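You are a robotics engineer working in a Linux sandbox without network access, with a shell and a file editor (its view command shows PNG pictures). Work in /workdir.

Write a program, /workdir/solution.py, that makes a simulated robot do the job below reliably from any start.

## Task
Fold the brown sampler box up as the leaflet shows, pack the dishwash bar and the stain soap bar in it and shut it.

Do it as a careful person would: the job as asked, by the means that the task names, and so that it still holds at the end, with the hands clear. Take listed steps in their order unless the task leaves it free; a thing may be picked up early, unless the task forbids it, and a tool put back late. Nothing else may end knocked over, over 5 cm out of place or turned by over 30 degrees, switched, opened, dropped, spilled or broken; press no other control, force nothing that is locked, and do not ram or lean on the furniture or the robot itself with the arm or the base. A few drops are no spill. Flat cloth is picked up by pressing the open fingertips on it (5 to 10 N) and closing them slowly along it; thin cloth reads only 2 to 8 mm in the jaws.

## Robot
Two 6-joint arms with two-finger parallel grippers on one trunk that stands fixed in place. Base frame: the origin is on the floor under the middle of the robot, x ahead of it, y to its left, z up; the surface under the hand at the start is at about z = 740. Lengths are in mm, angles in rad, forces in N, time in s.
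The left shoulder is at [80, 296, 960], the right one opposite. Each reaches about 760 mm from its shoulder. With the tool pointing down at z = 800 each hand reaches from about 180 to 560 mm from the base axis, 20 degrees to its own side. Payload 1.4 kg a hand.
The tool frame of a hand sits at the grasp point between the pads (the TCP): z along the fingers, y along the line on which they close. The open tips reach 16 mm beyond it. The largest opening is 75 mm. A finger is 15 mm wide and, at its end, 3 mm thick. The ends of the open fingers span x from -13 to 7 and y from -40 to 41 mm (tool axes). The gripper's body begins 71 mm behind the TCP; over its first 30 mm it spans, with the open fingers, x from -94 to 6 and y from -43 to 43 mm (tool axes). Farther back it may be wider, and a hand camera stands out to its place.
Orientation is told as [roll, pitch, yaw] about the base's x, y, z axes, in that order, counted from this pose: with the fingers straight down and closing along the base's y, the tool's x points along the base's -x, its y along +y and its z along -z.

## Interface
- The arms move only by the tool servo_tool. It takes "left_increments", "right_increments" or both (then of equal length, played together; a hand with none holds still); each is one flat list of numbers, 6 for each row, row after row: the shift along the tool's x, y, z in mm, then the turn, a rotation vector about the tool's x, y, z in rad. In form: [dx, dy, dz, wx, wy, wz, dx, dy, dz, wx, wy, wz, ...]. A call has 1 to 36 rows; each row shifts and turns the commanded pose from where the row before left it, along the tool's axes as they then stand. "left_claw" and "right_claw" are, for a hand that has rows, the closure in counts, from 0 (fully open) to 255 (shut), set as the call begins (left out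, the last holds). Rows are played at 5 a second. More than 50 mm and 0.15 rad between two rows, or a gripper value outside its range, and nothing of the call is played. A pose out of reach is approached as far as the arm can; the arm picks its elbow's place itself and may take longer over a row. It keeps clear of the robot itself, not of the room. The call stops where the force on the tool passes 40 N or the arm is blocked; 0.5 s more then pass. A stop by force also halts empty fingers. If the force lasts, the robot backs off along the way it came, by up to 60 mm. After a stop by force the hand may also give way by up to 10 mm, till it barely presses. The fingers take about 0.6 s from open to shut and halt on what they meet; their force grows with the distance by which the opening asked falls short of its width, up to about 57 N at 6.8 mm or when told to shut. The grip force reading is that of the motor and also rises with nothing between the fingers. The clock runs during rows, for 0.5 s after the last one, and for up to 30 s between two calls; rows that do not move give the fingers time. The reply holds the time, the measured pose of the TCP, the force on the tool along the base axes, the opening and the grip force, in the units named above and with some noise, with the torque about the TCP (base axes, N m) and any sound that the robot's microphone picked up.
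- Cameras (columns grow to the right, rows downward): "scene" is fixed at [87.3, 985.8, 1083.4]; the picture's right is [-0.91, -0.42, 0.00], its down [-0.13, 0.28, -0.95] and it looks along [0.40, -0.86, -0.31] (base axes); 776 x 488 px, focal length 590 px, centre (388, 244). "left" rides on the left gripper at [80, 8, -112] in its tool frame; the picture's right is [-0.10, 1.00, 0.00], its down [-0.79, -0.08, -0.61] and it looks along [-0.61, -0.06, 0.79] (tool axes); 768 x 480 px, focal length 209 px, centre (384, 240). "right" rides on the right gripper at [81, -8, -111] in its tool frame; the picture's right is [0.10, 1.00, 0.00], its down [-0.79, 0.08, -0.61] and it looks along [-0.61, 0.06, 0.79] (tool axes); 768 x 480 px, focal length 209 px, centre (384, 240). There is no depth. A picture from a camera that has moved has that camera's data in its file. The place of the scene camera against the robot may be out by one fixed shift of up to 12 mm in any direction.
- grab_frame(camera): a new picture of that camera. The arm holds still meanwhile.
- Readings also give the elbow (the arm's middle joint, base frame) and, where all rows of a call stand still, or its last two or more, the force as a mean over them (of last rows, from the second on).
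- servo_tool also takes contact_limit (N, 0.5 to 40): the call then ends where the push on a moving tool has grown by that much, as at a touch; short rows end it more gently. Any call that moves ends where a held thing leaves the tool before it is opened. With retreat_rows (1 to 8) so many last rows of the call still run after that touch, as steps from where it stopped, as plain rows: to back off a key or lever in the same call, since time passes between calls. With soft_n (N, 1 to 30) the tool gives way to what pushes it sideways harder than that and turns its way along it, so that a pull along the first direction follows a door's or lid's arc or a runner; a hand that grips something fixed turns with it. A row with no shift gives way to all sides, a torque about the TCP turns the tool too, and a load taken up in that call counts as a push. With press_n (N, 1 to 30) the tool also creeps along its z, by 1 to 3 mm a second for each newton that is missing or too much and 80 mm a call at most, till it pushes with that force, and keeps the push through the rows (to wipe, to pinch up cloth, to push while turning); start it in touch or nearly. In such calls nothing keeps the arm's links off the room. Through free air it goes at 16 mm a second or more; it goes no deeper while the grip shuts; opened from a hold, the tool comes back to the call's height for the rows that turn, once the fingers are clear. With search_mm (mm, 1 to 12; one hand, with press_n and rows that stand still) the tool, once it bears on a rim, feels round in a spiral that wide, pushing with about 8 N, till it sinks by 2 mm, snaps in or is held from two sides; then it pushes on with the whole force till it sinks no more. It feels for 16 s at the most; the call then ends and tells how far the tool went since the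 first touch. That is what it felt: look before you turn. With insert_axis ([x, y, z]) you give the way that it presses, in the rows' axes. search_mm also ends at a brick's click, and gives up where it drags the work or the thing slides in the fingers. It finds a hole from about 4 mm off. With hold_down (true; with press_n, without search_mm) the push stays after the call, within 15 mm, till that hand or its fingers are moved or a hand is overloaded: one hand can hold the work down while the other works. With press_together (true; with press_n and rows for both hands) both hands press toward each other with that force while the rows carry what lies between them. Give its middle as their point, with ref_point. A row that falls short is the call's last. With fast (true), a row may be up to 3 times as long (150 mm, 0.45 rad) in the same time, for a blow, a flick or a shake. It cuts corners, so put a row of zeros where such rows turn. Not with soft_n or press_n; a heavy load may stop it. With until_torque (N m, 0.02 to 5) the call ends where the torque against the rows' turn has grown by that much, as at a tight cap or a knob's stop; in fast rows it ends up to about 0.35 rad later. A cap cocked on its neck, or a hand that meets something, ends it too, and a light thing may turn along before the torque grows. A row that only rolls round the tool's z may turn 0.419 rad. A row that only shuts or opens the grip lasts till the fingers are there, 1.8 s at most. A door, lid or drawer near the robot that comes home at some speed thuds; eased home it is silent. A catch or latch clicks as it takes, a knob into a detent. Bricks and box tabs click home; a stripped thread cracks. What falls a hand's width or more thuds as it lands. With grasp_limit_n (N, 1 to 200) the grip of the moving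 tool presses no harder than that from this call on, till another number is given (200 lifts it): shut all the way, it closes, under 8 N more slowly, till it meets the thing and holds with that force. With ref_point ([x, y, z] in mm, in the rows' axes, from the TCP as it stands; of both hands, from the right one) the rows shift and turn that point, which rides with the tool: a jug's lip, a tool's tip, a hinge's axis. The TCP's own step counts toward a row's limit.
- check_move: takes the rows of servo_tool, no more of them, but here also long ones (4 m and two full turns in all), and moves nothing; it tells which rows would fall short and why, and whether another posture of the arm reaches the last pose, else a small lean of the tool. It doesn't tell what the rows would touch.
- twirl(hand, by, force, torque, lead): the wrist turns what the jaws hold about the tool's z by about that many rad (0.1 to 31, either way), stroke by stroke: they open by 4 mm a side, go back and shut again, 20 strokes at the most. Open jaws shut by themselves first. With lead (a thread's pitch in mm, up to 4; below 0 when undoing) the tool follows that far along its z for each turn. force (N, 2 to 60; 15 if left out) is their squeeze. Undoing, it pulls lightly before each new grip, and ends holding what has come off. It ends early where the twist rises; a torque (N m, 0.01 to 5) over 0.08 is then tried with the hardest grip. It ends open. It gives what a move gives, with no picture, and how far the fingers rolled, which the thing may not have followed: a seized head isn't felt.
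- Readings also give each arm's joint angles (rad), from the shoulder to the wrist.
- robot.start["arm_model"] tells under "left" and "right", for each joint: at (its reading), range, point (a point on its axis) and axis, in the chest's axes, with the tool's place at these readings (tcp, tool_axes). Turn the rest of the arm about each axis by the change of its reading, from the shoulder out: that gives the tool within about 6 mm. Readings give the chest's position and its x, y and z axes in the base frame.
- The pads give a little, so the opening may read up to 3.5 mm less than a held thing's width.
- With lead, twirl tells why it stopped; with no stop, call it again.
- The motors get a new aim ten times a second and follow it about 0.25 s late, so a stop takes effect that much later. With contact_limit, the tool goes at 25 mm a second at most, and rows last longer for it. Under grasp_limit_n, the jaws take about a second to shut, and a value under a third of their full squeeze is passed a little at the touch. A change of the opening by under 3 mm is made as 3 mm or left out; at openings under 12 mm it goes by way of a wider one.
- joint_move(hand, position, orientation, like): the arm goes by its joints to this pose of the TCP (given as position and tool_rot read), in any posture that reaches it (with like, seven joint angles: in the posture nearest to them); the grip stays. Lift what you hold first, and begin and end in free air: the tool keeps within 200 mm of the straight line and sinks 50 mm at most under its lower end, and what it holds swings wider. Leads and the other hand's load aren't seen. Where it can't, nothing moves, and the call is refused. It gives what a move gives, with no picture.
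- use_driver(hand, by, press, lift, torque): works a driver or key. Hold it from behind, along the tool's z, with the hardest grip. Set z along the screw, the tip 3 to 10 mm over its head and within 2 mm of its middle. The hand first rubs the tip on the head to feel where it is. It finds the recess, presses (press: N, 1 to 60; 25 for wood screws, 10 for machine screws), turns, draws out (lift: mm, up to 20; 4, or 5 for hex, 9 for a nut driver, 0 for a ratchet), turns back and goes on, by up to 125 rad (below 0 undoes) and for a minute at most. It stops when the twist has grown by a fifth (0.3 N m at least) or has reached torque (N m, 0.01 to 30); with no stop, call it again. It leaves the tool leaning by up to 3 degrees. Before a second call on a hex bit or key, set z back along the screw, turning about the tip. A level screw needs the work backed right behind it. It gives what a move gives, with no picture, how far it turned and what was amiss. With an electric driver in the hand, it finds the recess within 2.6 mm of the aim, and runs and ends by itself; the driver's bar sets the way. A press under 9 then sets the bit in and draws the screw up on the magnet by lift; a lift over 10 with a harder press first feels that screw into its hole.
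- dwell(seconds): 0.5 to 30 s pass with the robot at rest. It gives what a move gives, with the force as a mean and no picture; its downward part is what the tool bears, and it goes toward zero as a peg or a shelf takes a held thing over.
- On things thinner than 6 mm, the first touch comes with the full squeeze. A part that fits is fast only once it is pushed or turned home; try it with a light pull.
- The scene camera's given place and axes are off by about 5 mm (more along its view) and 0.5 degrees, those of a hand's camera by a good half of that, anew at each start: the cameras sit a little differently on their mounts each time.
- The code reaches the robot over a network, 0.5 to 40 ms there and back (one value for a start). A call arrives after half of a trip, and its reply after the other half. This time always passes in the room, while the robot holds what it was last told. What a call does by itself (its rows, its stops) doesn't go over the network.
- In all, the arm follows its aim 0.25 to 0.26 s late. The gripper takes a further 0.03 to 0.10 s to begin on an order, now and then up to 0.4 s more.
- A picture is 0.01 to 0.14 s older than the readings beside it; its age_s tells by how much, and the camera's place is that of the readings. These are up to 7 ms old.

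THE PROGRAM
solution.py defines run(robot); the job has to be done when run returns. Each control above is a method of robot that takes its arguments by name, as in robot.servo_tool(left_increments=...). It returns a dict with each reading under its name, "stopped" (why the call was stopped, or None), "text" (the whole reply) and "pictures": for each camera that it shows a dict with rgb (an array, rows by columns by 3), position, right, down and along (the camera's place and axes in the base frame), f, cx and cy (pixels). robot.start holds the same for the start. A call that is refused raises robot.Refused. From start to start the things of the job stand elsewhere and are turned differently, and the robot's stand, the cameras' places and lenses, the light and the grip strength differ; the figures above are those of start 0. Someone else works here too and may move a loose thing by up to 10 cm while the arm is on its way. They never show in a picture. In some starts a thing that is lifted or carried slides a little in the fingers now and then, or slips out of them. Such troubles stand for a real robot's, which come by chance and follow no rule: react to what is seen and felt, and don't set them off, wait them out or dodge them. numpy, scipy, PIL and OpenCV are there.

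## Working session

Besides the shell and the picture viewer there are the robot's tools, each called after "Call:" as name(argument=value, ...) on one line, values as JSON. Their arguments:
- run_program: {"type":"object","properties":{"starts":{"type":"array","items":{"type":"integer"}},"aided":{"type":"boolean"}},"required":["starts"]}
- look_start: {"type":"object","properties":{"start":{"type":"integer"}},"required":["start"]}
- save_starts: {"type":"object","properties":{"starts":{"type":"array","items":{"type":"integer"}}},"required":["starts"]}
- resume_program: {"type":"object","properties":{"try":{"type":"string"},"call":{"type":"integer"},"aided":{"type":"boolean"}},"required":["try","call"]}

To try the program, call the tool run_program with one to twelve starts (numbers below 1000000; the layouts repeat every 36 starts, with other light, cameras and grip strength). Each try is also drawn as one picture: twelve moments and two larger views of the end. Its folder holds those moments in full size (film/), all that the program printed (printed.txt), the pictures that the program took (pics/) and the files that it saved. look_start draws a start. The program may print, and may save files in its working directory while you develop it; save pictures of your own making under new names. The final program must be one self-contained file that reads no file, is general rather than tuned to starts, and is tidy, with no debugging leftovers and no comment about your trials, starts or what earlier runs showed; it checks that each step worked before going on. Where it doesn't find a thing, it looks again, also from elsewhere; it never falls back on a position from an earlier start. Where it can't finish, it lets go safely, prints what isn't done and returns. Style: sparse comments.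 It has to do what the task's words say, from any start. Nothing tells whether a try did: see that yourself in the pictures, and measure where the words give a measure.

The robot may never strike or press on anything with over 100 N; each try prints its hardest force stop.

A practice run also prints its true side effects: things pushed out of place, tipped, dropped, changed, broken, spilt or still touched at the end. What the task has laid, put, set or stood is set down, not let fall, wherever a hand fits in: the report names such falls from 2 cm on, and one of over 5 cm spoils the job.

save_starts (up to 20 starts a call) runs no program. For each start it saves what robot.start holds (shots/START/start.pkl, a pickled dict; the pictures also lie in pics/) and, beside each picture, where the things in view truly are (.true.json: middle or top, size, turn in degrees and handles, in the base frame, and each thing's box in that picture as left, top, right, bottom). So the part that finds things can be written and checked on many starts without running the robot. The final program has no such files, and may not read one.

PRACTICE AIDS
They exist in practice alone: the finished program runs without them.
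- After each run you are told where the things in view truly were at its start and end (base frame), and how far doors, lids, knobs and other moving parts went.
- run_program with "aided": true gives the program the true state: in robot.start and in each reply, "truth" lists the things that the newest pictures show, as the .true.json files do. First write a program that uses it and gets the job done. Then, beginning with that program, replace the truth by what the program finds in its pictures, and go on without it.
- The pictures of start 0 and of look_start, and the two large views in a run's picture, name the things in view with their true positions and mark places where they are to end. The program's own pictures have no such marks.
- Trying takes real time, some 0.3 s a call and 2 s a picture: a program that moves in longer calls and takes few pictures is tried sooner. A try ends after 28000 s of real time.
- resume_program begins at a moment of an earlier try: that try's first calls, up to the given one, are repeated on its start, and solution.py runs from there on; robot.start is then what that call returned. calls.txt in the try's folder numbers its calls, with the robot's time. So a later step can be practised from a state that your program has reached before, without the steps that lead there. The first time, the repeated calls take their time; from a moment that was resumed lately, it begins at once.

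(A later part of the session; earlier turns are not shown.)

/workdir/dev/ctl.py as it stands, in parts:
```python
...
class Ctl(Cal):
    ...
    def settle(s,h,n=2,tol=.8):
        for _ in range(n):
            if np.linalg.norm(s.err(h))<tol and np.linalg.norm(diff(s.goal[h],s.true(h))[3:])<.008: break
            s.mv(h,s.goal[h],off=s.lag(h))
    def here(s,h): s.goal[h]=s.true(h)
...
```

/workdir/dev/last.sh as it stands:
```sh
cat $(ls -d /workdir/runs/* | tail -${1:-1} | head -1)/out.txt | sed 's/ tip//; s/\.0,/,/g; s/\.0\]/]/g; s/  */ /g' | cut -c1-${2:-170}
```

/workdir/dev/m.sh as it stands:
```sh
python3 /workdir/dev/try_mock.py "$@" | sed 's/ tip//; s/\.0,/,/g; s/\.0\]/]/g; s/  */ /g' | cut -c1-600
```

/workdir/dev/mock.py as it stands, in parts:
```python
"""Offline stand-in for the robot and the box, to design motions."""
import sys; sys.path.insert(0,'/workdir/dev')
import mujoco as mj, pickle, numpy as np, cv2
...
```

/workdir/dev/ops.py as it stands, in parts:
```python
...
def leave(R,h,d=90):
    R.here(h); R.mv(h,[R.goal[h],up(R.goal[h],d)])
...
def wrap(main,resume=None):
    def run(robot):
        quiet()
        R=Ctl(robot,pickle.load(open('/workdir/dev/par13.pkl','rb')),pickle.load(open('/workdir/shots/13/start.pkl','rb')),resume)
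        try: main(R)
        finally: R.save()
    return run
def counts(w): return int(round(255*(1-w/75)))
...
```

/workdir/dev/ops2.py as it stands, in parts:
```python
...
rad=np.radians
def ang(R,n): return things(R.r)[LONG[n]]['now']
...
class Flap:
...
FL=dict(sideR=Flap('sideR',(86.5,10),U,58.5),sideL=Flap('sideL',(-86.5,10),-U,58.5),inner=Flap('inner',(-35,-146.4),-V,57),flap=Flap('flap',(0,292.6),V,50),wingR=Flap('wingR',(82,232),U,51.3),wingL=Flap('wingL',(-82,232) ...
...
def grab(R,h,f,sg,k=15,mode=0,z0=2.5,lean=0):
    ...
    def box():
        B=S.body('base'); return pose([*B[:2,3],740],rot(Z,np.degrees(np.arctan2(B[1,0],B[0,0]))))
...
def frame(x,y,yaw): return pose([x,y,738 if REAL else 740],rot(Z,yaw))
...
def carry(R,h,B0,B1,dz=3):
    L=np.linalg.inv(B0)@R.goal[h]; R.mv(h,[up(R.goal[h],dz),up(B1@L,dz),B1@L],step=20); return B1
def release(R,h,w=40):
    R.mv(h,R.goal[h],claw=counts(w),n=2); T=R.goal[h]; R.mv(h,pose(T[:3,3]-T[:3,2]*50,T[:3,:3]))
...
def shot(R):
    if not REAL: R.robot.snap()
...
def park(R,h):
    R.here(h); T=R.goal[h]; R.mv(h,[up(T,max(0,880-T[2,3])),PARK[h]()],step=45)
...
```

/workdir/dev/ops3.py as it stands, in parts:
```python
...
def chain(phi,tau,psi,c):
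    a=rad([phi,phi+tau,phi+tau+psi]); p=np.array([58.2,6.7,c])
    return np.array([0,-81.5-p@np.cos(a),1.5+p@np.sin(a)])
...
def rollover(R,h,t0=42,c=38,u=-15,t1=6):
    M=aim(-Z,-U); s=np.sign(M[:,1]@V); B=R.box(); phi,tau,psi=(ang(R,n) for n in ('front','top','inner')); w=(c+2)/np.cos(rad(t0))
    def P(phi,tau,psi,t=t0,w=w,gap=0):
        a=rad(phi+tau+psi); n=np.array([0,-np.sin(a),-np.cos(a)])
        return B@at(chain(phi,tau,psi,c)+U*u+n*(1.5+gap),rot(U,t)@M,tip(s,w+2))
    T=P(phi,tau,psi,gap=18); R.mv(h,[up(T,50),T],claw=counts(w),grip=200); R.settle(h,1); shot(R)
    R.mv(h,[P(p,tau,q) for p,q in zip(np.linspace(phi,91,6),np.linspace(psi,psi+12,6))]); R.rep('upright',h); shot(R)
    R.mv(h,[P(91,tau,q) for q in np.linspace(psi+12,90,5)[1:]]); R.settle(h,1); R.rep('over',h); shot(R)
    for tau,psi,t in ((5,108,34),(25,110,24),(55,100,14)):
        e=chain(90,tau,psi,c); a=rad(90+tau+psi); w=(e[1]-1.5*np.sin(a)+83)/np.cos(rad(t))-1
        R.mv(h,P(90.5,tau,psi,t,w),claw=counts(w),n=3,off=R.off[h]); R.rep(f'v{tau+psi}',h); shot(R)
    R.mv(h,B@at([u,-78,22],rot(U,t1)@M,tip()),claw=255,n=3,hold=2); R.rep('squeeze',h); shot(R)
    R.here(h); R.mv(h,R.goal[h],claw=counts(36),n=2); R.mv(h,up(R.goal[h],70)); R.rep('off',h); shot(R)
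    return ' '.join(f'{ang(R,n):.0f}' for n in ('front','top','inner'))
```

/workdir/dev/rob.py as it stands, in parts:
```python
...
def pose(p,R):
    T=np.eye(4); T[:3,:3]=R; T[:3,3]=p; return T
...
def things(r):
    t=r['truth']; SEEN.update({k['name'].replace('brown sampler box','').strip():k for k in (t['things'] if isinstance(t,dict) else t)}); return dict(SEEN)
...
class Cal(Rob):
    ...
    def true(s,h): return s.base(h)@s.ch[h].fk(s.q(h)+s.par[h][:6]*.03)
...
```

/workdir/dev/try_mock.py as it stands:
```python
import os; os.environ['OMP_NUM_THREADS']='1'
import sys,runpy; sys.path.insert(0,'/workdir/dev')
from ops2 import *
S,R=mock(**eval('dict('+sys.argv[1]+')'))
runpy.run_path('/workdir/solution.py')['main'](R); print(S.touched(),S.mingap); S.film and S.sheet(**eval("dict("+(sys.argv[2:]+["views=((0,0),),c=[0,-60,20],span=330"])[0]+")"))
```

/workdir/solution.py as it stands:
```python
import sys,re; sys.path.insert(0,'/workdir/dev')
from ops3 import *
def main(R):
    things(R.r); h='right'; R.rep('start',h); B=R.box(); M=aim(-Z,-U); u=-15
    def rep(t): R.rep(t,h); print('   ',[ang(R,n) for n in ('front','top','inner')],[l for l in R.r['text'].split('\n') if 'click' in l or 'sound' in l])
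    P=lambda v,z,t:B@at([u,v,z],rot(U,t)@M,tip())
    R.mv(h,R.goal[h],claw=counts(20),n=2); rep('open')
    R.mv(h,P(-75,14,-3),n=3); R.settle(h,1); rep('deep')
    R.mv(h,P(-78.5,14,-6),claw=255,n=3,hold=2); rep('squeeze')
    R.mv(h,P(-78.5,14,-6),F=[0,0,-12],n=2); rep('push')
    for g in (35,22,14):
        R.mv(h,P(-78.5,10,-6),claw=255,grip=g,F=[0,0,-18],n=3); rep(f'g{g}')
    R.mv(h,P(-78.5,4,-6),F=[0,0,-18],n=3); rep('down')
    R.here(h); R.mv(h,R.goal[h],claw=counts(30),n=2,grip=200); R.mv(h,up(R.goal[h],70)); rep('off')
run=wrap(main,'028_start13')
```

```bash
cd /workdir; sh dev/last.sh 1 300
```

```text
start r t502 [-15.2 -78.4 24.4] [3 5 4] w9.8 g53 [372, 59, 742] -2.0 t0 inwa=123 frwa=90 wato=54 lefrea=90 ribaea=90 lebaea=90 risi=88 lesi=88 
open r t503 [-14.5 -75.7 25.1] [-3 -1 -1] w20.2 g1 [372, 59, 741] -2.0 t0 inwa=119 wato=44 
 [89.7, 43.7, 118.7] []
deep r t505 [-16.1 -75.1 14.8] [-4 -6 4] w20.2 g2 [372, 59, 741] -2.0 t0 inwa=124 
 [90.4, 43.2, 123.8] []
squeeze r t506 [-17.7 -79.2 16.2] [ 4 -4 2] w9.0 g60 [373, 59, 743] -2.0 t1 wato=57 
 [90.5, 56.8, 122.6] []
SHORT ['right hand out of reach, approached as far as the arm can: row 1 (row 1: the arm would meet the other arm; short by 5.0 mm and 0.0 rad)']
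push r t507 [-17.1 -78.7 16.5] [ -4 -10 3] w9.0 g60 [373, 59, 743] -2.0 t1 
 [90.5, 57, 122.4] []
SHORT ['right hand out of reach, approached as far as the arm can: row 1 (row 1: the arm would meet the other arm; short by 7.0 mm and 0.017 rad)']
g35 r t508 [-17.3 -79.4 16.1] [ -6 -12 2] w9.4 g38 [373, 59, 743] -2.0 t1 inwa=122 
 [90.5, 57.8, 121.6] []
SHORT ['right hand out of reach, approached as far as the arm can: row 1 (row 1: the arm would meet the other arm; short by 7.0 mm and 0.017 rad)']
g22 r t509 [-17.6 -79.7 15.3] [ -6 -10 1] w9.7 g26 [373, 59, 742] -2.0 t1 wato=58 
 [90.5, 58.5, 120.9] []
SHORT ['right hand out of reach, approached as far as the arm can: row 1 (row 1: the arm would meet the other arm; short by 7.0 mm and 0.017 rad)']
g14 r t511 [-17.3 -79.8 14.4] [8 1 0] w10.3 g16 [373, 59, 741] -2.0 t0 
 [90.5, 59.2, 120.3] []
SHORT ['right hand out of reach, approached as far as the arm can: row 1 (row 1: the arm would meet the other arm; short by 8.0 mm and 0.017 rad)']
down r t511 [-17. -79.5 15.1] [7 2 1] w10.3 g16 [373, 59, 741] -2.0 t0 
 [90.5, 59.3, 120.2] []
off r t514 [-17. -77.4 81.5] [ 0 -1 -3] w30.4 g0 [373, 59, 741] -2.0 t0 inwa=71 frwa=52 wato=32 
 [51.9, 32.5, 70.9] []
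```

```bash
cd /workdir; sed -i "s/    R.mv(h,R.goal\[h\],claw=counts(20),n=2); rep('open')/    R.here('left'); T=R.goal['left']; R.mv('left',pose(T[:3,3]+[0,70,90],T[:3,:3])); B=R.box(); R.mv(h,R.goal[h],claw=counts(20),n=2); rep('open')/" solution.py
```

```text
(no output)
```

Call:
resume_program(try="028_start13", call=240, aided=true)

```text
start 13: the program ran to its end; ended at 516 s after 12 calls; force stops 0; side effects: sampler front is still touched; sampler inner is still touched; picture: runs/032_start13/film.png
truly, at the start (base frame, mm): brown sampler box middle [452.0, 91.0, 741.0], turned 4.0 degrees; dishwash bar middle [325.0, -253.0, 749.0], turned 169.0 degrees; brown sampler box inside top [452.0, 93.0, 743.0], turned 4.0 degrees; stain soap bar middle [450.0, -267.0, 749.0], turned 138.0 degrees; brown sampler box left lid wing middle [331.0, 302.0, 741.0], turned to 0.0 degrees (shut 90.0, open 0.0); brown sampler box inner wall middle [466.0, -84.0, 741.0], turned to 0.0 degrees (shut 90.0, open 0.0); brown sampler box left front ear middle [346.0, -25.0, 741.0], turned to -0.0 degrees (shut 90.0, open 0.0); brown sampler box lid flap middle [428.0, 407.0, 741.0], turned to 0.0 degrees (shut 90.0, open 0.0); brown sampler box wall top middle [463.0, -52.0, 741.0], turned to -0.0 degrees (shut 90.0, open 0.0); brown sampler box lid middle [436.0, 307.0, 741.0], turned to 0.0 degrees (shut 90.0, open 0.0); brown sampler box front wall middle [461.0, -20.0, 741.0], turned to -0.0 degrees (shut 90.0, open 0.0); brown sampler box left back ear middle [329.0, 189.0, 741.0], turned to 0.0 degrees (shut 90.0, open 0.0); brown sampler box left side middle [337.0, 82.0, 741.0], turned to -0.0 degrees (shut 90.0, open 0.0); brown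 sampler box back wall middle [444.0, 201.0, 741.0], turned to -0.0 degrees (shut 90.0, open 0.0); brown sampler box right lid wing middle [539.0, 318.0, 741.0], turned to 0.0 degrees (shut 90.0, open 0.0); brown sampler box right front ear middle [576.0, -7.0, 741.0], turned to -0.0 degrees (shut 90.0, open 0.0)
truly, at the end (base frame, mm): brown sampler box middle [379.0, 50.0, 789.0], turned -1.0 degrees; dishwash bar middle [325.0, -253.0, 749.0], turned 169.0 degrees; brown sampler box inside top [379.0, 52.0, 790.0], turned -1.0 degrees; stain soap bar middle [450.0, -267.0, 749.0], turned 138.0 degrees; brown sampler box inner wall middle [378.0, -9.0, 835.0], turned to 110.7 degrees (shut 90.0, open 0.0); brown sampler box front wall middle [378.0, -26.0, 830.0], turned to 88.8 degrees (shut 90.0, open 0.0); brown sampler box wall top middle [378.0, -19.0, 861.0], turned to 46.1 degrees (shut 90.0, open 0.0); brown sampler box left front ear middle [320.0, -21.0, 831.0], turned to 89.5 degrees (shut 90.0, open 0.0); brown sampler box left back ear middle [322.0, 139.0, 805.0], turned to 79.4 degrees (shut 90.0, open 0.0); brown sampler box back wall middle [380.0, 160.0, 772.0], turned to 1.0 degrees (shut 90.0, open 0.0); brown sampler box right back ear middle [440.0, 140.0, 804.0], turned to 72.6 degrees (shut 90.0, open 0.0); brown sampler box left side middle [292.0, 56.0, 818.0], turned to 88.3 degrees (shut 90.0, open 0.0); brown sampler box right side middle [466.0, 53.0, 817.0], turned to 88.3 degrees (shut 90.0, open 0.0); brown sampler box lid middle [382.0, 264.0, 758.0], turned to 0.8 degrees (shut 90.0, open 0.0); brown sampler box left lid wing middle [278.0, 270.0, 758.0], turned to 0.4 degrees (shut 90.0, open 0.0); brown sampler box right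 lid wing middle [487.0, 266.0, 757.0], turned to 0.4 degrees (shut 90.0, open 0.0)
truly, parts that move: brown sampler box left lid wing turns from 90 (shut) to 0 (open) degrees: 0 at the start, 0 to 0.4 on the way, 0.4 at the end; brown sampler box inner wall turns from 90 (shut) to 0 (open) degrees: 0 at the start, 0 to 123.4 on the way, 110.7 at the end; brown sampler box left front ear turns from 90 (shut) to 0 (open) degrees: -0 at the start, -0 to 90 on the way, 89.5 at the end; brown sampler box lid flap turns from 90 (shut) to 0 (open) degrees: 0 at the start, 0 to 0 on the way, 0 at the end; brown sampler box wall top turns from 90 (shut) to 0 (open) degrees: -0 at the start, -0 to 60.7 on the way, 46.1 at the end; brown sampler box lid turns from 90 (shut) to 0 (open) degrees: 0 at the start, -1.2 to 0.8 on the way, 0.8 at the end; brown sampler box front wall turns from 90 (shut) to 0 (open) degrees: -0 at the start, -0 to 90.5 on the way, 88.8 at the end; brown sampler box left back ear turns from 90 (shut) to 0 (open) degrees: 0 at the start, 0 to 89.9 on the way, 79.4 at the end
```

```bash
cd /workdir; sh dev/last.sh 1 300
```

```text
start r t502 [-15.2 -78.4 24.4] [3 5 4] w9.8 g53 [372, 59, 742] -2.0 t0 inwa=123 frwa=90 wato=54 lefrea=90 ribaea=90 lebaea=90 risi=88 lesi=88 
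open r t505 [-15.5 -74.4 24.7] [-3 -2 -2] w18.6 g2 [372, 54, 742] -2.0 t0 inwa=119 wato=46 ribaea=72 lebaea=79 
 [89.8, 45.5, 119.4] []
deep r t507 [-18.7 -74.9 13.4] [-4 -6 5] w18.6 g2 [373, 58, 741] -1.0 t0 inwa=123 
 [90.3, 46.1, 122.9] []
squeeze r t508 [-18.8 -80.4 16.1] [-6 -7 3] w8.6 g42 [375, 65, 744] -1.0 t2 wato=58 bawa=2 
 [90.5, 57.6, 121.9] []
push r t509 [-17.9 -80.8 11.1] [-5 -6 9] w9.0 g45 [375, 66, 742] -1.0 t0 inwa=120 wato=59 bawa=0 
 [90.5, 59.2, 120.3] []
g35 r t510 [-18.3 -81.1 8.4] [ 1 0 20] w9.1 g37 [375, 66, 741] -1.0 t0 
 [90.4, 59.7, 119.9] []
g22 r t511 [-17.9 -80.8 8.9] [-2 -2 21] w9.2 g25 [375, 66, 741] -1.0 t0 
 [90.4, 60.1, 119.5] []
g14 r t512 [-17.8 -80.7 7.6] [ 0 -1 16] w9.5 g14 [375, 66, 741] -1.0 t0 
 [90.4, 60.4, 119.1] []
down r t514 [-18.7 -82.1 1.7] [ 1 0 16] w9.7 g15 [375, 66, 741] -1.0 t0 
 [90.4, 60.7, 118.9] []
off r t516 [-19.2 -65.6 68.2] [ 2 0 -3] w29.9 g1 [379, 50, 788] -1.0 t9 inwa=111 frwa=89 wato=46 
 [88.8, 46.1, 110.7] []
```

```bash
cd /workdir; cat > solution.py <<'E'
import sys,re; sys.path.insert(0,'/workdir/dev')
from ops3 import *
def main(R):
    things(R.r); h='right'; leave(R,'left',100); park(R,'left'); R.rep('start',h); B=R.box(); M=aim(-Z,-U); u=-52
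    def rep(t):
        R.rep(t,h); L=np.linalg.inv(R.box())@R.true(h); print('   ',[ang(R,n) for n in ('front','top','inner')],'corner',app(L,np.array([-94,0,-71.])),[l for l in R.r['text'].split('\n') if 'click' in l or 'sound' in l])
    P=lambda v,z,th,t=-2:B@at([u,v,z],rot(U,t)@rot(V,th)@M,np.array([-8,0,16.]))
    R.mv(h,R.goal[h],claw=counts(20),n=2); rep('open')
    R.mv(h,P(-75,14,10),n=4); R.settle(h,1); rep('deep')
    R.mv(h,P(-78.5,12,10),claw=255,n=3,hold=2); rep('squeeze')
    R.mv(h,P(-78.5,12,10),claw=255,grip=8,n=3); rep('ease')
    for th in (16,20,24,28,32):
        R.mv(h,P(-78.5,12,th),F=[0,0,-8],n=2); rep(f'th{th}')
    R.pic('scene'); R.pic('right')
    R.here(h); R.mv(h,R.goal[h],claw=counts(30),n=2,grip=200); rep('open')
run=wrap(main,'028_start13')
E
```

```text
(no output)
```

Call:
resume_program(try="028_start13", call=240, aided=true)

```text
start 13: the program ran to its end; ended at 519 s after 15 calls; force stops 0; side effects: sampler front is still touched; sampler inner is still touched; picture: runs/033_start13/film.png
truly, at the start (base frame, mm): brown sampler box middle [452.0, 91.0, 741.0], turned 4.0 degrees; dishwash bar middle [325.0, -253.0, 749.0], turned 169.0 degrees; brown sampler box inside top [452.0, 93.0, 743.0], turned 4.0 degrees; stain soap bar middle [450.0, -267.0, 749.0], turned 138.0 degrees; brown sampler box left lid wing middle [331.0, 302.0, 741.0], turned to 0.0 degrees (shut 90.0, open 0.0); brown sampler box inner wall middle [466.0, -84.0, 741.0], turned to 0.0 degrees (shut 90.0, open 0.0); brown sampler box left front ear middle [346.0, -25.0, 741.0], turned to -0.0 degrees (shut 90.0, open 0.0); brown sampler box lid flap middle [428.0, 407.0, 741.0], turned to 0.0 degrees (shut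 90.0, open 0.0); brown sampler box wall top middle [463.0, -52.0, 741.0], turned to -0.0 degrees (shut 90.0, open 0.0); brown sampler box lid middle [436.0, 307.0, 741.0], turned to 0.0 degrees (shut 90.0, open 0.0); brown sampler box front wall middle [461.0, -20.0, 741.0], turned to -0.0 degrees (shut 90.0, open 0.0); brown sampler box left back ear middle [329.0, 189.0, 741.0], turned to 0.0 degrees (shut 90.0, open 0.0); brown sampler box left side middle [337.0, 82.0, 741.0], turned to -0.0 degrees (shut 90.0, open 0.0); brown sampler box back wall middle [444.0, 201.0, 741.0], turned to -0.0 degrees (shut 90.0, open 0.0); brown sampler box right lid wing middle [539.0, 318.0, 741.0], turned to 0.0 degrees (shut 90.0, open 0.0); brown sampler box right front ear middle [576.0, -7.0, 741.0], turned to -0.0 degrees (shut 90.0, open 0.0)
truly, at the end (base frame, mm): brown sampler box middle [370.0, 48.0, 742.0], turned -1.0 degrees; dishwash bar middle [325.0, -253.0, 749.0], turned 169.0 degrees; brown sampler box inside top [370.0, 50.0, 743.0], turned -1.0 degrees; stain soap bar middle [450.0, -267.0, 749.0], turned 138.0 degrees; brown sampler box inner wall middle [369.0, -16.0, 780.0], turned to 106.8 degrees (shut 90.0, open 0.0); brown sampler box front wall middle [368.0, -34.0, 771.0], turned to 88.2 degrees (shut 90.0, open 0.0); brown sampler box wall top middle [368.0, -33.0, 802.0], turned to 44.2 degrees (shut 90.0, open 0.0); brown sampler box left front ear middle [310.0, -29.0, 771.0], turned to 89.5 degrees (shut 90.0, open 0.0); brown sampler box right back ear middle [430.0, 125.0, 771.0], turned to 89.9 degrees (shut 90.0, open 0.0); brown sampler box left side middle [283.0, 50.0, 771.0], turned to 88.3 degrees (shut 90.0, open 0.0); brown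 sampler box left back ear middle [314.0, 128.0, 771.0], turned to 89.8 degrees (shut 90.0, open 0.0); brown sampler box right side middle [457.0, 46.0, 771.0], turned to 88.3 degrees (shut 90.0, open 0.0); brown sampler box back wall middle [373.0, 159.0, 742.0], turned to 0.0 degrees (shut 90.0, open 0.0); brown sampler box lid middle [375.0, 264.0, 742.0], turned to -0.0 degrees (shut 90.0, open 0.0); brown sampler box right lid wing middle [480.0, 265.0, 742.0], turned to 0.2 degrees (shut 90.0, open 0.0); brown sampler box left lid wing middle [271.0, 270.0, 742.0], turned to 0.4 degrees (shut 90.0, open 0.0)
truly, parts that move: brown sampler box left lid wing turns from 90 (shut) to 0 (open) degrees: 0 at the start, 0 to 0.4 on the way, 0.4 at the end; brown sampler box inner wall turns from 90 (shut) to 0 (open) degrees: 0 at the start, 0 to 123.4 on the way, 106.8 at the end; brown sampler box left front ear turns from 90 (shut) to 0 (open) degrees: -0 at the start, -0 to 90 on the way, 89.5 at the end; brown sampler box lid flap turns from 90 (shut) to 0 (open) degrees: 0 at the start, 0 to 0 on the way, 0 at the end; brown sampler box wall top turns from 90 (shut) to 0 (open) degrees: -0 at the start, -0 to 59 on the way, 44.2 at the end; brown sampler box lid turns from 90 (shut) to 0 (open) degrees: 0 at the start, -2.3 to 0.1 on the way, -0 at the end; brown sampler box front wall turns from 90 (shut) to 0 (open) degrees: -0 at the start, -0 to 90.5 on the way, 88.2 at the end; brown sampler box left back ear turns from 90 (shut) to 0 (open) degrees: 0 at the start, 0 to 89.9 on the way, 89.8 at the end
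```

```bash
cd /workdir; sh dev/last.sh 1 300
```

```text
SHORT ['left hand out of reach, approached as far as the arm can: row 5 (row 5: the arm would meet the other arm; short by 13.0 mm and 0.0 rad)']
SHORT ['left hand out of reach, approached as far as the arm can: row 1 (row 1: the arm would meet the other arm; short by 41.0 mm and 0.0 rad)']
start r t504 [-13.8 -81.2 24.4] [-1 0 4] w8.3 g43 [371, 59, 748] -2.0 t5 inwa=120 frwa=90 wato=59 lefrea=90 ribaea=90 lebaea=90 bawa=-2 risi=88 lesi=88 
open r t506 [-15.3 -74.7 24.4] [ 2 3 -1] w17.9 g2 [371, 54, 742] -1.0 t0 wato=46 bawa=0 
 [89.9, 46.2, 120] corner [ 79. -85.5 111.6] []
SHORT ['right hand out of reach, approached as far as the arm can: row 1 (row 1: the arm would meet the other arm; short by 10.0 mm and 0.052 rad)']
SHORT ['right hand out of reach, approached as far as the arm can: row 1 (row 1: the arm would meet the other arm; short by 23.0 mm and 0.105 rad)']
deep r t508 [-16.2 -75.4 24.2] [-4 -2 0] w18.4 g2 [371, 54, 742] -1.0 t0 
 [89.8, 45.5, 119.9] corner [ 78.5 -86. 110.9] []
SHORT ['right hand out of reach, approached as far as the arm can: row 1 (row 1: the arm would meet the other arm; short by 16.0 mm and 0.07 rad)']
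squeeze r t509 [-14.8 -80.7 23.7] [-3 -3 0] w8.2 g42 [370, 59, 751] -2.0 t6 wato=57 bawa=-3 li=-2 
 [90.5, 57.4, 122] corner [ 80.1 -89.3 110.4] []
SHORT ['right hand out of reach, approached as far as the arm can: row 1 (row 1: the arm would meet the other arm; short by 16.0 mm and 0.07 rad)']
ease r t510 [-16.2 -80.4 23.7] [-2 -3 0] w8.3 g42 [370, 59, 751] -1.0 t6 
 [90.5, 57.7, 121.7] corner [ 78.6 -90.7 110.4] []
SHORT ['right hand out of reach, approached as far as the arm can: row 1 (row 1: the arm would meet the other arm; short by 21.0 mm and 0.14 rad)']
th16 r t510 [-17.2 -80.4 23.7] [-4 -4 0] w8.3 g42 [371, 59, 751] -1.0 t6 
 [90.5, 57.9, 121.6] corner [ 77.6 -90.7 110.4] []
SHORT ['right hand out of reach, approached as far as the arm can: row 1 (row 1: the arm would meet the other arm; short by 10.0 mm and 0.087 rad)']
th20 r t511 [-17.2 -80.4 23.7] [-3 -3 0] w8.3 g42 [371, 59, 751] -1.0 t6 
 [90.5, 57.9, 121.5] corner [ 77.6 -90.7 110.4] []
SHORT ['right hand out of reach, approached as far as the arm can: row 1 (row 1: the arm would meet the other arm; short by 9.0 mm and 0.105 rad)']
th24 r t512 [-17.2 -80.4 23.7] [-3 -2 0] w8.3 g43 [371, 59, 751] -1.0 t6 
 [90.5, 58, 121.5] corner [ 77.6 -90.7 110.4] []
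SHORT ['right hand out of reach, approached as far as the arm can: row 1 (row 1: the arm would meet the other arm; short by 11.0 mm and 0.122 rad)']
th28 r t512 [-17.2 -80.4 23.7] [-3 -1 1] w8.3 g42 [371, 59, 751] -1.0 t6 
 [90.5, 58, 121.4] corner [ 77.6 -90.7 110.4] []
SHORT ['right hand out of reach, approached as far as the arm can: row 1 (row 1: the arm would meet the other arm; short by 11.0 mm and 0.122 rad)']
th32 r t513 [-17.2 -80.4 23.7] [-2 -2 -1] w8.3 g43 [371, 59, 751] -1.0 t6 
 [90.5, 58, 121.4] corner [ 77.6 -90.7 110.4] []
open r t519 [-16.2 -68.9 24.6] [2 2 1] w30.4 g1 [370, 48, 742] -1.0 t0 inwa=107 frwa=88 wato=44 bawa=0 li=-0 rifrea=90 
 [88.2, 44.2, 106.8] corner [ 78.5 -79.6 111.2] []
```

```bash
cd /workdir; sed -i "s/leave(R,'left',100); park(R,'left');/R.here('left'); T=R.goal['left']; R.mv('left',[pose(T[:3,3]+d,T[:3,:3]) for d in ([0,8,5],[0,42,72],[0,130,110])]);/" solution.py
```

```text
(no output)
```

Call:
resume_program(try="028_start13", call=240, aided=true)

```text
start 13: the program ran to its end; ended at 517 s after 14 calls; force stops 0; side effects: sampler is still touched; sampler inner is still touched; sampler right side is still touched; picture: runs/034_start13/film.png
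truly, at the start (base frame, mm): brown sampler box middle [452.0, 91.0, 741.0], turned 4.0 degrees; dishwash bar middle [325.0, -253.0, 749.0], turned 169.0 degrees; brown sampler box inside top [452.0, 93.0, 743.0], turned 4.0 degrees; stain soap bar middle [450.0, -267.0, 749.0], turned 138.0 degrees; brown sampler box left lid wing middle [331.0, 302.0, 741.0], turned to 0.0 degrees (shut 90.0, open 0.0); brown sampler box inner wall middle [466.0, -84.0, 741.0], turned to 0.0 degrees (shut 90.0, open 0.0); brown sampler box left front ear middle [346.0, -25.0, 741.0], turned to -0.0 degrees (shut 90.0, open 0.0); brown sampler box lid flap middle [428.0, 407.0, 741.0], turned to 0.0 degrees (shut 90.0, open 0.0); brown sampler box wall top middle [463.0, -52.0, 741.0], turned to -0.0 degrees (shut 90.0, open 0.0); brown sampler box lid middle [436.0, 307.0, 741.0], turned to 0.0 degrees (shut 90.0, open 0.0); brown sampler box front wall middle [461.0, -20.0, 741.0], turned to -0.0 degrees (shut 90.0, open 0.0); brown sampler box left back ear middle [329.0, 189.0, 741.0], turned to 0.0 degrees (shut 90.0, open 0.0); brown sampler box left side middle [337.0, 82.0, 741.0], turned to -0.0 degrees (shut 90.0, open 0.0); brown sampler box back wall middle [444.0, 201.0, 741.0], turned to -0.0 degrees (shut 90.0, open 0.0); brown sampler box right lid wing middle [539.0, 318.0, 741.0], turned to 0.0 degrees (shut 90.0, open 0.0); brown sampler box right front ear middle [576.0, -7.0, 741.0], turned to -0.0 degrees (shut 90.0, open 0.0)
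truly, at the end (base frame, mm): brown sampler box middle [337.0, 65.0, 773.0], turned 1.0 degrees; dishwash bar middle [325.0, -253.0, 749.0], turned 169.0 degrees; brown sampler box inside top [337.0, 67.0, 774.0], turned 1.0 degrees; stain soap bar middle [450.0, -267.0, 749.0], turned 138.0 degrees; brown sampler box front wall middle [349.0, -16.0, 800.0], turned to 90.2 degrees (shut 90.0, open 0.0); brown sampler box inner wall middle [351.0, -7.0, 804.0], turned to 119.0 degrees (shut 90.0, open 0.0); brown sampler box wall top middle [361.0, -13.0, 829.0], turned to 55.0 degrees (shut 90.0, open 0.0); brown sampler box left front ear middle [296.0, -14.0, 822.0], turned to 89.8 degrees (shut 90.0, open 0.0); brown sampler box lid middle [339.0, 280.0, 790.0], turned to 2.5 degrees (shut 90.0, open 0.0); brown sampler box back wall middle [336.0, 176.0, 776.0], turned to 6.2 degrees (shut 90.0, open 0.0); brown sampler box right back ear middle [402.0, 153.0, 779.0], turned to 73.5 degrees (shut 90.0, open 0.0); brown sampler box left side middle [266.0, 64.0, 832.0], turned to 88.3 degrees (shut 90.0, open 0.0); brown sampler box left back ear middle [292.0, 146.0, 822.0], turned to 82.2 degrees (shut 90.0, open 0.0); brown sampler box right side middle [429.0, 67.0, 768.0], turned to 87.5 degrees (shut 90.0, open 0.0); brown sampler box right lid wing middle [437.0, 286.0, 753.0], turned to 2.7 degrees (shut 90.0, open 0.0); brown sampler box left lid wing middle [242.0, 282.0, 829.0], turned to 0.4 degrees (shut 90.0, open 0.0)
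truly, parts that move: brown sampler box left lid wing turns from 90 (shut) to 0 (open) degrees: 0 at the start, 0 to 0.4 on the way, 0.4 at the end; brown sampler box inner wall turns from 90 (shut) to 0 (open) degrees: 0 at the start, 0 to 123.4 on the way, 119 at the end; brown sampler box left front ear turns from 90 (shut) to 0 (open) degrees: -0 at the start, -0 to 90 on the way, 89.8 at the end; brown sampler box lid flap turns from 90 (shut) to 0 (open) degrees: 0 at the start, 0 to 0 on the way, 0 at the end; brown sampler box wall top turns from 90 (shut) to 0 (open) degrees: -0 at the start, -0 to 59.9 on the way, 55 at the end; brown sampler box lid turns from 90 (shut) to 0 (open) degrees: 0 at the start, -1.3 to 2.5 on the way, 2.5 at the end; brown sampler box front wall turns from 90 (shut) to 0 (open) degrees: -0 at the start, -0 to 90.5 on the way, 90.2 at the end; brown sampler box left back ear turns from 90 (shut) to 0 (open) degrees: 0 at the start, 0 to 89.9 on the way, 82.2 at the end
```

```bash
cd /workdir; sh dev/last.sh 1 300
```

```text
start r t504 [-14.8 -80.9 24.4] [0 0 4] w8.3 g43 [372, 59, 748] -2.0 t5 inwa=120 frwa=90 wato=59 lefrea=90 ribaea=74 lebaea=82 bawa=-3 risi=88 lesi=88 
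open r t506 [-15.8 -74.7 24.5] [-2 -1 0] w18.6 g2 [372, 54, 742] -2.0 t0 inwa=118 wato=47 bawa=0 
 [89.8, 46.6, 118.5] corner [ 78.9 -83.7 111.4] []
deep r t508 [-24. -75.7 15.9] [-4 -4 3] w18.5 g2 [335, 59, 742] -3.0 t0 inwa=122 
 [90.3, 46.7, 122.3] corner [ 84.9 -71.3 84.4] []
squeeze r t509 [-22.7 -80.4 15.2] [4 4 2] w8.4 g45 [332, 63, 741] -2.0 t0 wato=58 
 [90.5, 57.6, 121.8] corner [ 86.8 -78.9 83. ] []
ease r t510 [-22.4 -80.1 15.8] [3 4 1] w8.4 g45 [332, 63, 741] -2.0 t0 
 [90.5, 57.8, 121.6] corner [ 87. -78.7 83.8] []
th16 r t512 [-21.9 -80.8 16. ] [-6 -4 15] w9.0 g8 [335, 64, 744] -1.0 t2 inwa=120 wato=59 
 [90.5, 59.2, 120.3] corner [ 92.3 -81. 75.7] []
th20 r t513 [-20.6 -80.8 21.2] [-4 -2 22] w9.0 g8 [336, 64, 749] -1.0 t5 bawa=2 
 [90.4, 59.6, 119.9] corner [ 97.1 -81.4 73.5] []
th24 r t514 [-22. -81.9 25.7] [-3 -2 28] w9.0 g9 [337, 64, 755] -1.0 t9 
 [90.4, 59.7, 119.8] corner [ 99.2 -82.4 69.2] []
th28 r t515 [-22.7 -82. 28.7] [-1 -1 30] w9.0 g9 [338, 64, 760] -1.0 t13 bawa=4 
 [90.4, 59.8, 119.7] corner [101.3 -82. 63.5] []
th32 r t516 [-22.2 -81.6 33.5] [-3 -2 37] w9.0 g9 [339, 64, 765] -1.0 t16 riliwi=2 
 [90.4, 59.9, 119.6] corner [103.7 -81.8 60.7] []
open r t516 [-18.7 -83. 41. ] [ 8 0 11] w29.8 g0 [337, 65, 773] 1.0 t22 wato=55 bawa=6 li=2 rifrea=90 
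 [90.2, 55, 119] corner [106.7 -89.1 69.6] []
```

```bash
cd /workdir; cat > dev/ops4.py <<'E'
from ops3 import *
def hold(R,h,v=25,u=-35,N=14,tilt=20):
    T=R.box()@at([u,v,3],rot(U,-tilt)@aim(-Z,-U),tip())
    R.mv(h,[up(T,90),up(T,8)],claw=255,grip=200); R.settle(h,1); R.mv(h,up(T,-2),step=5); R.here(h); R.mv(h,R.goal[h],F=[0,0,-N],n=2); R.rep('hold',h)
def unhold(R,h):
    R.here(h); T=R.goal[h]; R.mv(h,[T]+[pose(T[:3,3]+d,T[:3,:3]) for d in ([0,15,75],[0,120,110])])
def lift(R,h,r,top=80,ps=15):
    B=R.box(); M=aim(-Z,-U); f=FL['inner']
    P=lambda phi,psi:B@at(chain(phi,0,psi,r)+U*f.hinge[0],rot(-U,phi+psi-90)@M,tip())
    R.mv(h,[P(p,s) for p,s in zip(np.linspace(8,top,8),np.linspace(70,ps,8))],hold=3); R.rep('lift',h)
    R.mv(h,[P(p,s) for p,s in ((68,22),(56,30),(44,36))]); release(R,h,30); R.rep('lifted',h); shot(R)
def rollover(R,h,t0=42,c=38,u=-52,t1=2):
    M=aim(-Z,-U); s=np.sign(M[:,1]@V); B=R.box(); phi,tau,psi=(ang(R,n) for n in ('front','top','inner')); w=(c+2)/np.cos(rad(t0))
    def P(phi,tau,psi,t=t0,w=w,gap=0):
        a=rad(phi+tau+psi); n=np.array([0,-np.sin(a),-np.cos(a)])
        return B@at(chain(phi,tau,psi,c)+U*u+n*(1.5+gap),rot(U,t)@M,tip(s,w+2))
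    def rep(t):
        R.rep(t,h); L=np.linalg.inv(R.box())@R.true(h); print('   ',np.array([ang(R,n) for n in ('front','top','inner')]),'corner',app(L,np.array([-94,0,-71.])),[l for l in R.r['text'].split('\n') if 'click' in l or 'sound' in l])
    T=P(phi,tau,psi,gap=18); R.mv(h,[up(T,50),T],claw=counts(w),grip=200); R.settle(h,1); shot(R)
    R.mv(h,[P(p,tau,q) for p,q in zip(np.linspace(phi,91,6),np.linspace(psi,psi+12,6))]); R.rep('upright',h); shot(R)
    R.mv(h,[P(91,tau,q) for q in np.linspace(psi+12,90,5)[1:]]); R.settle(h,1); R.rep('over',h); shot(R)
    for tau,psi,t in ((5,108,34),(12,122,24),(25,130,14)):
        e=chain(90,tau,psi,c); a=rad(90+tau+psi); w=(e[1]-1.5*np.sin(a)+83)/np.cos(rad(t))-1
        R.mv(h,P(90.5,tau,psi,t,w),claw=counts(w),n=3,off=R.off[h]); R.rep(f'v{tau+psi}',h); shot(R)
    Q=lambda v,z,th,t=0:B@at([u,v,z],rot(U,t)@rot(V,th)@M,np.array([-8,0,16.]))
    R.mv(h,Q(-74,13,8,3),claw=counts(20),n=4); R.settle(h,1); rep('deep')
    R.mv(h,Q(-78.5,12,8),claw=255,n=3,hold=2); rep('squeeze'); shot(R)
    R.mv(h,Q(-78.5,12,13),F=[0,0,-5],claw=255,grip=8,n=3); rep('ease')
    for th in (16,19,22,25):
        R.mv(h,Q(-78.5,12,th),F=[0,0,-10],n=2); rep(f'th{th}')
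    shot(R)
    R.mv(h,R.goal[h],off=R.off[h],claw=counts(14),grip=200,n=2); rep('loose')
    R.here(h); R.mv(h,R.goal[h],claw=counts(30),n=2); R.mv(h,up(R.goal[h],70)); rep('off'); shot(R)
E
cat > solution.py <<'E'
import sys,re; sys.path.insert(0,'/workdir/dev')
from ops4 import *
def main(R):
    things(R.r); h='right'; f=FL['inner']
    if not hasattr(R.robot,'snap'): r=np.linalg.norm(app(np.linalg.inv(R.box())@R.true(h),tip())[1:]-chain(0,ang(R,'top'),0,0)[1:]); print(r)
    else: B,r=grab(R,h,f,1,k=15); carry(R,h,B,frame(370,50,0))
    R.settle(h,1); hold(R,'left'); lift(R,h,r); rollover(R,h); unhold(R,'left'); R.rep('end','left')
run=wrap(main,'028_start13')
E
sh dev/m.sh "box=(398,68,0),seed=1,sets=dict(sideR=88,sideL=88,bearR=90,bearL=90,fearR=90,fearL=90,inner=16)" "views=((0,0),(-90,10)),c=[0,-40,40],span=400"
```

```text
under r t4 [ -37.1 -174.7 9.2] [-5 -5 2] w50.3 g0 [398, 71, 742] -0.0 t0 risi=88 lesi=88 ribaea=90 lebaea=90 rifrea=90 lefrea=90 inwa=14 
bite r t5 [ -36.9 -187.3 18.9] [ 2 -5 18] w10.5 g57 [398, 82, 742] 0.6 t0 inwa=30 
risen r t7 [ -36.6 -161.5 46.1] [-1 -1 7] w2.2 g57 [397, 86, 742] 0.9 t0 wato=4 inwa=68 
hold l t14 [-32.3 28.5 1.8] [ 1 -1 12] w-0.4 g56 [372, 64, 742] 0.8 t0 risi=86 ribaea=88 lebaea=88 rifrea=88 lefrea=88 wato=0 inwa=73 
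lift r t16 [ -37.1 -106.8 104.5] [ 1 -2 1] w1.9 g57 [373, 75, 742] 1.7 t0 lesi=86 frwa=61 inwa=36 
lifted r t18 [ -36. -151.7 132. ] [-2 2 -4] w30.0 g0 [372, 73, 742] 1.3 t0 frwa=29 inwa=39 
upright r t22 [-55.3 -73.9 72.1] [-4 -6 3] w53.8 g0 [372, 73, 742] 1.2 t0 rifrea=90 lefrea=90 frwa=89 wato=4 inwa=49 
over r t24 [-55.3 -62.8 49.8] [ 0 -7 10] w54.1 g2 [371, 73, 742] 1.2 t0 wato=13 inwa=75 
v113 r t25 [-54.4 -64.4 39.7] [-6 -8 7] w44.7 g2 [372, 74, 741] 1.2 t0 rifrea=91 lefrea=91 wato=29 inwa=85 
v134 r t25 [-53.9 -67.8 33.1] [-5 -8 6] w33.5 g2 [372, 74, 741] 1.2 t0 wato=33 inwa=104 
v155 r t26 [-53.7 -72.6 28.9] [-6 -8 7] w22.6 g10 [372, 74, 742] 1.2 t0 rifrea=90 lefrea=90 wato=38 inwa=118 
deep r t28 [-59.1 -73.6 13.2] [6 0 9] w20.4 g4 [372, 74, 742] 1.2 t0 wato=48 
 [ 89.6 48.3 117.9] corner [ 46.6 -77.1 86.7] []
squeeze r t29 [-58.9 -78.9 12.1] [-6 -6 -1] w9.2 g57 [371, 74, 742] 1.3 t0 risi=90 lesi=90 wato=90 inwa=91 click
 [90.2 89.7 90.8] corner [ 46.6 -80.4 85.9] []
ease r t30 [-60.1 -78.9 12.9] [-11 -7 5] w9.7 g8 [372, 74, 741] 1.3 t0 
 [90.3 89.7 90.7] corner [ 51.4 -80. 77.4] []
th16 r t31 [-60. -78.8 11.8] [-12 -7 8] w9.7 g8 [372, 74, 742] 1.4 t0 
 [90.3 90.2 90.3] corner [ 54.6 -80. 70.5] []
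th19 r t32 [-59.3 -79. 11. ] [-16 -8 8] w10.0 g8 [372, 74, 742] 1.5 t0 
 [90.3 90.3 90.1] corner [ 57.8 -79.9 64.6] []
th22 r t32 [-60. -79. 13.1] [-17 -8 13] w10.1 g8 [375, 74, 742] 3.2 t0 
 [90.3 91.1 89.4] corner [ 58.5 -79.9 63.6] []
th25 r t33 [-61.6 -78.8 17.7] [-18 -9 18] w9.9 g8 [376, 74, 742] 3.7 t0 
 [90.3 91.1 89.4] corner [ 59.2 -80. 62.3] []
loose r t34 [-62.5 -78.2 18.7] [-14 -7 18] w14.2 g0 [376, 74, 742] 3.8 t0 
 [90.3 90.8 89.5] corner [ 58.7 -80.5 62.2] []
off r t35 [-61.4 -77.3 85.9] [-4 -3 -3] w30.0 g0 [376, 74, 741] 3.8 t0 
 [90.3 90.6 89.4] corner [ 59.6 -79.8 130. ] []
end l t37 [-23.6 140.4 108.7] [ 0 -3 -5] w-0.4 g56 [376, 74, 742] 3.7 t0 
inner/Rm0:63 inner/Rp0:65 base/Lp0:22 front/Rm0:24 front/Rm1:27 inner/Rp1:29 inner/Rp2:1 front/Rm2:7 Rplate/top:19 0.0
```

Call:
resume_program(try="028_start13", call=224, aided=true)

```text
start 13: the program ran to its end; ended at 526 s after 35 calls; force stops 2, the hardest at 52 N; side effects: none; picture: runs/035_start13/film.png
truly, at the start (base frame, mm): brown sampler box middle [452.0, 91.0, 741.0], turned 4.0 degrees; dishwash bar middle [325.0, -253.0, 749.0], turned 169.0 degrees; brown sampler box inside top [452.0, 93.0, 743.0], turned 4.0 degrees; stain soap bar middle [450.0, -267.0, 749.0], turned 138.0 degrees; brown sampler box left lid wing middle [331.0, 302.0, 741.0], turned to 0.0 degrees (shut 90.0, open 0.0); brown sampler box inner wall middle [466.0, -84.0, 741.0], turned to 0.0 degrees (shut 90.0, open 0.0); brown sampler box left front ear middle [346.0, -25.0, 741.0], turned to -0.0 degrees (shut 90.0, open 0.0); brown sampler box lid flap middle [428.0, 407.0, 741.0], turned to 0.0 degrees (shut 90.0, open 0.0); brown sampler box wall top middle [463.0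, -52.0, 741.0], turned to -0.0 degrees (shut 90.0, open 0.0); brown sampler box lid middle [436.0, 307.0, 741.0], turned to 0.0 degrees (shut 90.0, open 0.0); brown sampler box front wall middle [461.0, -20.0, 741.0], turned to -0.0 degrees (shut 90.0, open 0.0); brown sampler box left back ear middle [329.0, 189.0, 741.0], turned to 0.0 degrees (shut 90.0, open 0.0); brown sampler box left side middle [337.0, 82.0, 741.0], turned to -0.0 degrees (shut 90.0, open 0.0); brown sampler box back wall middle [444.0, 201.0, 741.0], turned to -0.0 degrees (shut 90.0, open 0.0); brown sampler box right lid wing middle [539.0, 318.0, 741.0], turned to 0.0 degrees (shut 90.0, open 0.0); brown sampler box right front ear middle [576.0, -7.0, 741.0], turned to -0.0 degrees (shut 90.0, open 0.0)
truly, at the end (base frame, mm): brown sampler box middle [365.0, 125.0, 741.0], turned 1.0 degrees; dishwash bar middle [325.0, -253.0, 749.0], turned 169.0 degrees; brown sampler box inside top [365.0, 127.0, 743.0], turned 1.0 degrees; stain soap bar middle [450.0, -267.0, 749.0], turned 138.0 degrees; brown sampler box left front ear middle [308.0, 46.0, 771.0], turned to 90.6 degrees (shut 90.0, open 0.0); brown sampler box right front ear middle [424.0, 48.0, 771.0], turned to 91.0 degrees (shut 90.0, open 0.0); brown sampler box front wall middle [366.0, 14.0, 742.0], turned to 0.6 degrees (shut 90.0, open 0.0); brown sampler box left side middle [277.0, 124.0, 771.0], turned to 88.2 degrees (shut 90.0, open 0.0); brown sampler box inner wall middle [367.0, -23.0, 771.0], turned to 85.1 degrees (shut 90.0, open 0.0); brown sampler box left back ear middle [306.0, 203.0, 771.0], turned to 89.0 degrees (shut 90.0, open 0.0); brown sampler box wall top middle [367.0, -18.0, 742.0], turned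 to -0.1 degrees (shut 90.0, open 0.0); brown sampler box right side middle [452.0, 126.0, 771.0], turned to 88.1 degrees (shut 90.0, open 0.0); brown sampler box back wall middle [363.0, 236.0, 742.0], turned to 0.0 degrees (shut 90.0, open 0.0); brown sampler box right back ear middle [422.0, 204.0, 771.0], turned to 89.3 degrees (shut 90.0, open 0.0); brown sampler box lid middle [362.0, 341.0, 742.0], turned to -0.1 degrees (shut 90.0, open 0.0); brown sampler box left lid wing middle [257.0, 343.0, 742.0], turned to 0.4 degrees (shut 90.0, open 0.0)
truly, parts that move: brown sampler box left lid wing turns from 90 (shut) to 0 (open) degrees: 0 at the start, 0 to 0.4 on the way, 0.4 at the end; brown sampler box inner wall turns from 90 (shut) to 0 (open) degrees: 0 at the start, -0.6 to 154.8 on the way, 85.1 at the end; brown sampler box left front ear turns from 90 (shut) to 0 (open) degrees: -0 at the start, -0 to 91 on the way, 90.6 at the end; brown sampler box lid flap turns from 90 (shut) to 0 (open) degrees: 0 at the start, 0 to 0 on the way, 0 at the end; brown sampler box wall top turns from 90 (shut) to 0 (open) degrees: -0 at the start, -1.3 to 13.2 on the way, -0.1 at the end; brown sampler box lid turns from 90 (shut) to 0 (open) degrees: 0 at the start, -0.1 to 0.1 on the way, -0.1 at the end; brown sampler box front wall turns from 90 (shut) to 0 (open) degrees: -0 at the start, -0.5 to 0.9 on the way, 0.6 at the end; brown sampler box left back ear turns from 90 (shut) to 0 (open) degrees: 0 at the start, 0 to 91.1 on the way, 89 at the end
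```

```bash
cd /workdir; sh dev/last.sh 1 300
```

```text
under r t487 [ -40.4 -177.5 27.4] [-3 -2 2] w38.3 g0 [378, 95, 741] -2.0 t0 inwa=30 lebaea=90 ribaea=90 lesi=88 risi=87 lefrea=90 rifrea=90 
bite r t488 [ -40.9 -195.1 29.9] [4 3 4] w5.0 g60 [379, 111, 742] -2.0 t0 inwa=33 
risen r t490 [ -42.4 -194.9 29.1] [ 2 -1 8] w5.0 g60 [379, 111, 742] -2.0 t0 
STOP stopped in row 1 (right hand): the held thing left the tool; the commanded pose is no
hold l t496 [-31.6 19.9 1.8] [ 1 0 13] w0.0 g42 [375, 115, 741] -1.0 t0 inwa=26 
lift r t499 [-33.8 -94. 89.7] [-7 -9 -1] w0.0 g43 [374, 119, 741] -1.0 t0 inwa=38 
lifted r t503 [ -30.6 -142.8 114.9] [ 0 1 -2] w30.0 g0 [374, 119, 741] -1.0 t0 
STOP stopped in row 7 (right hand): the force on the tool passed its limit at 40 N (the re
STOP stopped in row 3 (right hand): the force on the tool passed its limit at 52 N (the re
upright r t506 [ -60.3 -213.6 21.6] [ 4 -6 5] w53.9 g0 [374, 119, 741] -1.0 t0 
over r t509 [-51.6 -94.8 48.5] [-5 -6 4] w54.1 g0 [375, 149, 741] -3.0 t0 inwa=133 wato=8 
v113 r t510 [-46.1 -86.5 47.5] [-5 -6 4] w44.0 g0 [376, 152, 741] -3.0 t0 inwa=138 
v134 r t511 [-45.5 -87.7 40.3] [-4 -5 4] w33.0 g0 [376, 152, 741] -3.0 t0 inwa=139 lefrea=86 
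v155 r t512 [-44.4 -90.4 33.8] [-5 -5 3] w21.0 g0 [376, 152, 741] -3.0 t0 inwa=142 lefrea=75 
deep r t514 [-48.4 -94.7 15.5] [-5 -4 5] w20.9 g0 [361, 131, 742] -5.0 t0 inwa=155 wato=13 lefrea=81 
 [ -0. 13.1 154.7] corner [ 59.6 -89.4 85.5] []
squeeze r t516 [-47.1 -78. 15.6] [-2 -3 4] w2.0 g60 [352, 119, 742] -1.0 t0 inwa=85 wato=-0 lesi=90 lefrea=90 
 [ 0.6 -0.1 85.2] corner [ 60.6 -77.7 86.3] []
ease r t517 [-45.2 -80.2 12.5] [-8 -6 7] w2.8 g10 [353, 120, 741] -1.0 t0 lesi=92 
 [ 0.6 -0.1 85.2] corner [ 66.3 -77.7 76.8] []
th16 r t518 [-45. -80.1 12.2] [-6 -4 10] w2.8 g11 [353, 120, 741] -1.0 t0 
 [ 0.6 -0.1 85.2] corner [ 70. -77.7 70.2] []
th19 r t518 [-45.2 -80.5 11.7] [-10 -5 10] w2.8 g11 [353, 120, 741] -1.0 t0 
 [ 0.6 -0.1 85.2] corner [ 72.6 -78.5 63.8] []
th22 r t519 [-46.1 -79.5 11.9] [-9 -3 17] w2.8 g11 [361, 122, 742] 0.0 t0 
 [ 0.6 -0.1 85.2] corner [ 72.4 -78.7 62.3] []
th25 r t520 [-47.7 -79.5 15.2] [-8 -1 22] w2.9 g11 [363, 121, 743] 1.0 t1 lesi=89 
 [ 0.6 -0.1 85.2] corner [ 72.6 -79.4 61.3] []
loose r t521 [-53.7 -82.7 18.5] [-2 3 20] w13.8 g0 [363, 121, 742] 1.0 t0 risi=92 rifrea=95 
 [ 0.6 -0.1 85.2] corner [ 68.1 -82.5 60.4] []
unreachable right [318.3 37.8 817.4] 12.9 [0.8 1.3 0.6 1.5 1.3 0.7]
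off r t523 [-21.3 -53.3 71.1] [-7 -6 1] w29.8 g0 [365, 125, 741] 1.0 t0 risi=88 rifrea=91 
 [ 0.6 -0.1 85.1] corner [ 92.2 -58.4 131.9] []
end l t526 [-15.6 132.4 112.2] [-1 -1 -3] w0.0 g42 [365, 125, 741] 1.0 t0 
```

```bash
cd /workdir; sed -i "s/if not hasattr(R.robot,'snap')/if sys.modules['ops2'].REAL/" solution.py
```

```text
(no output)
```

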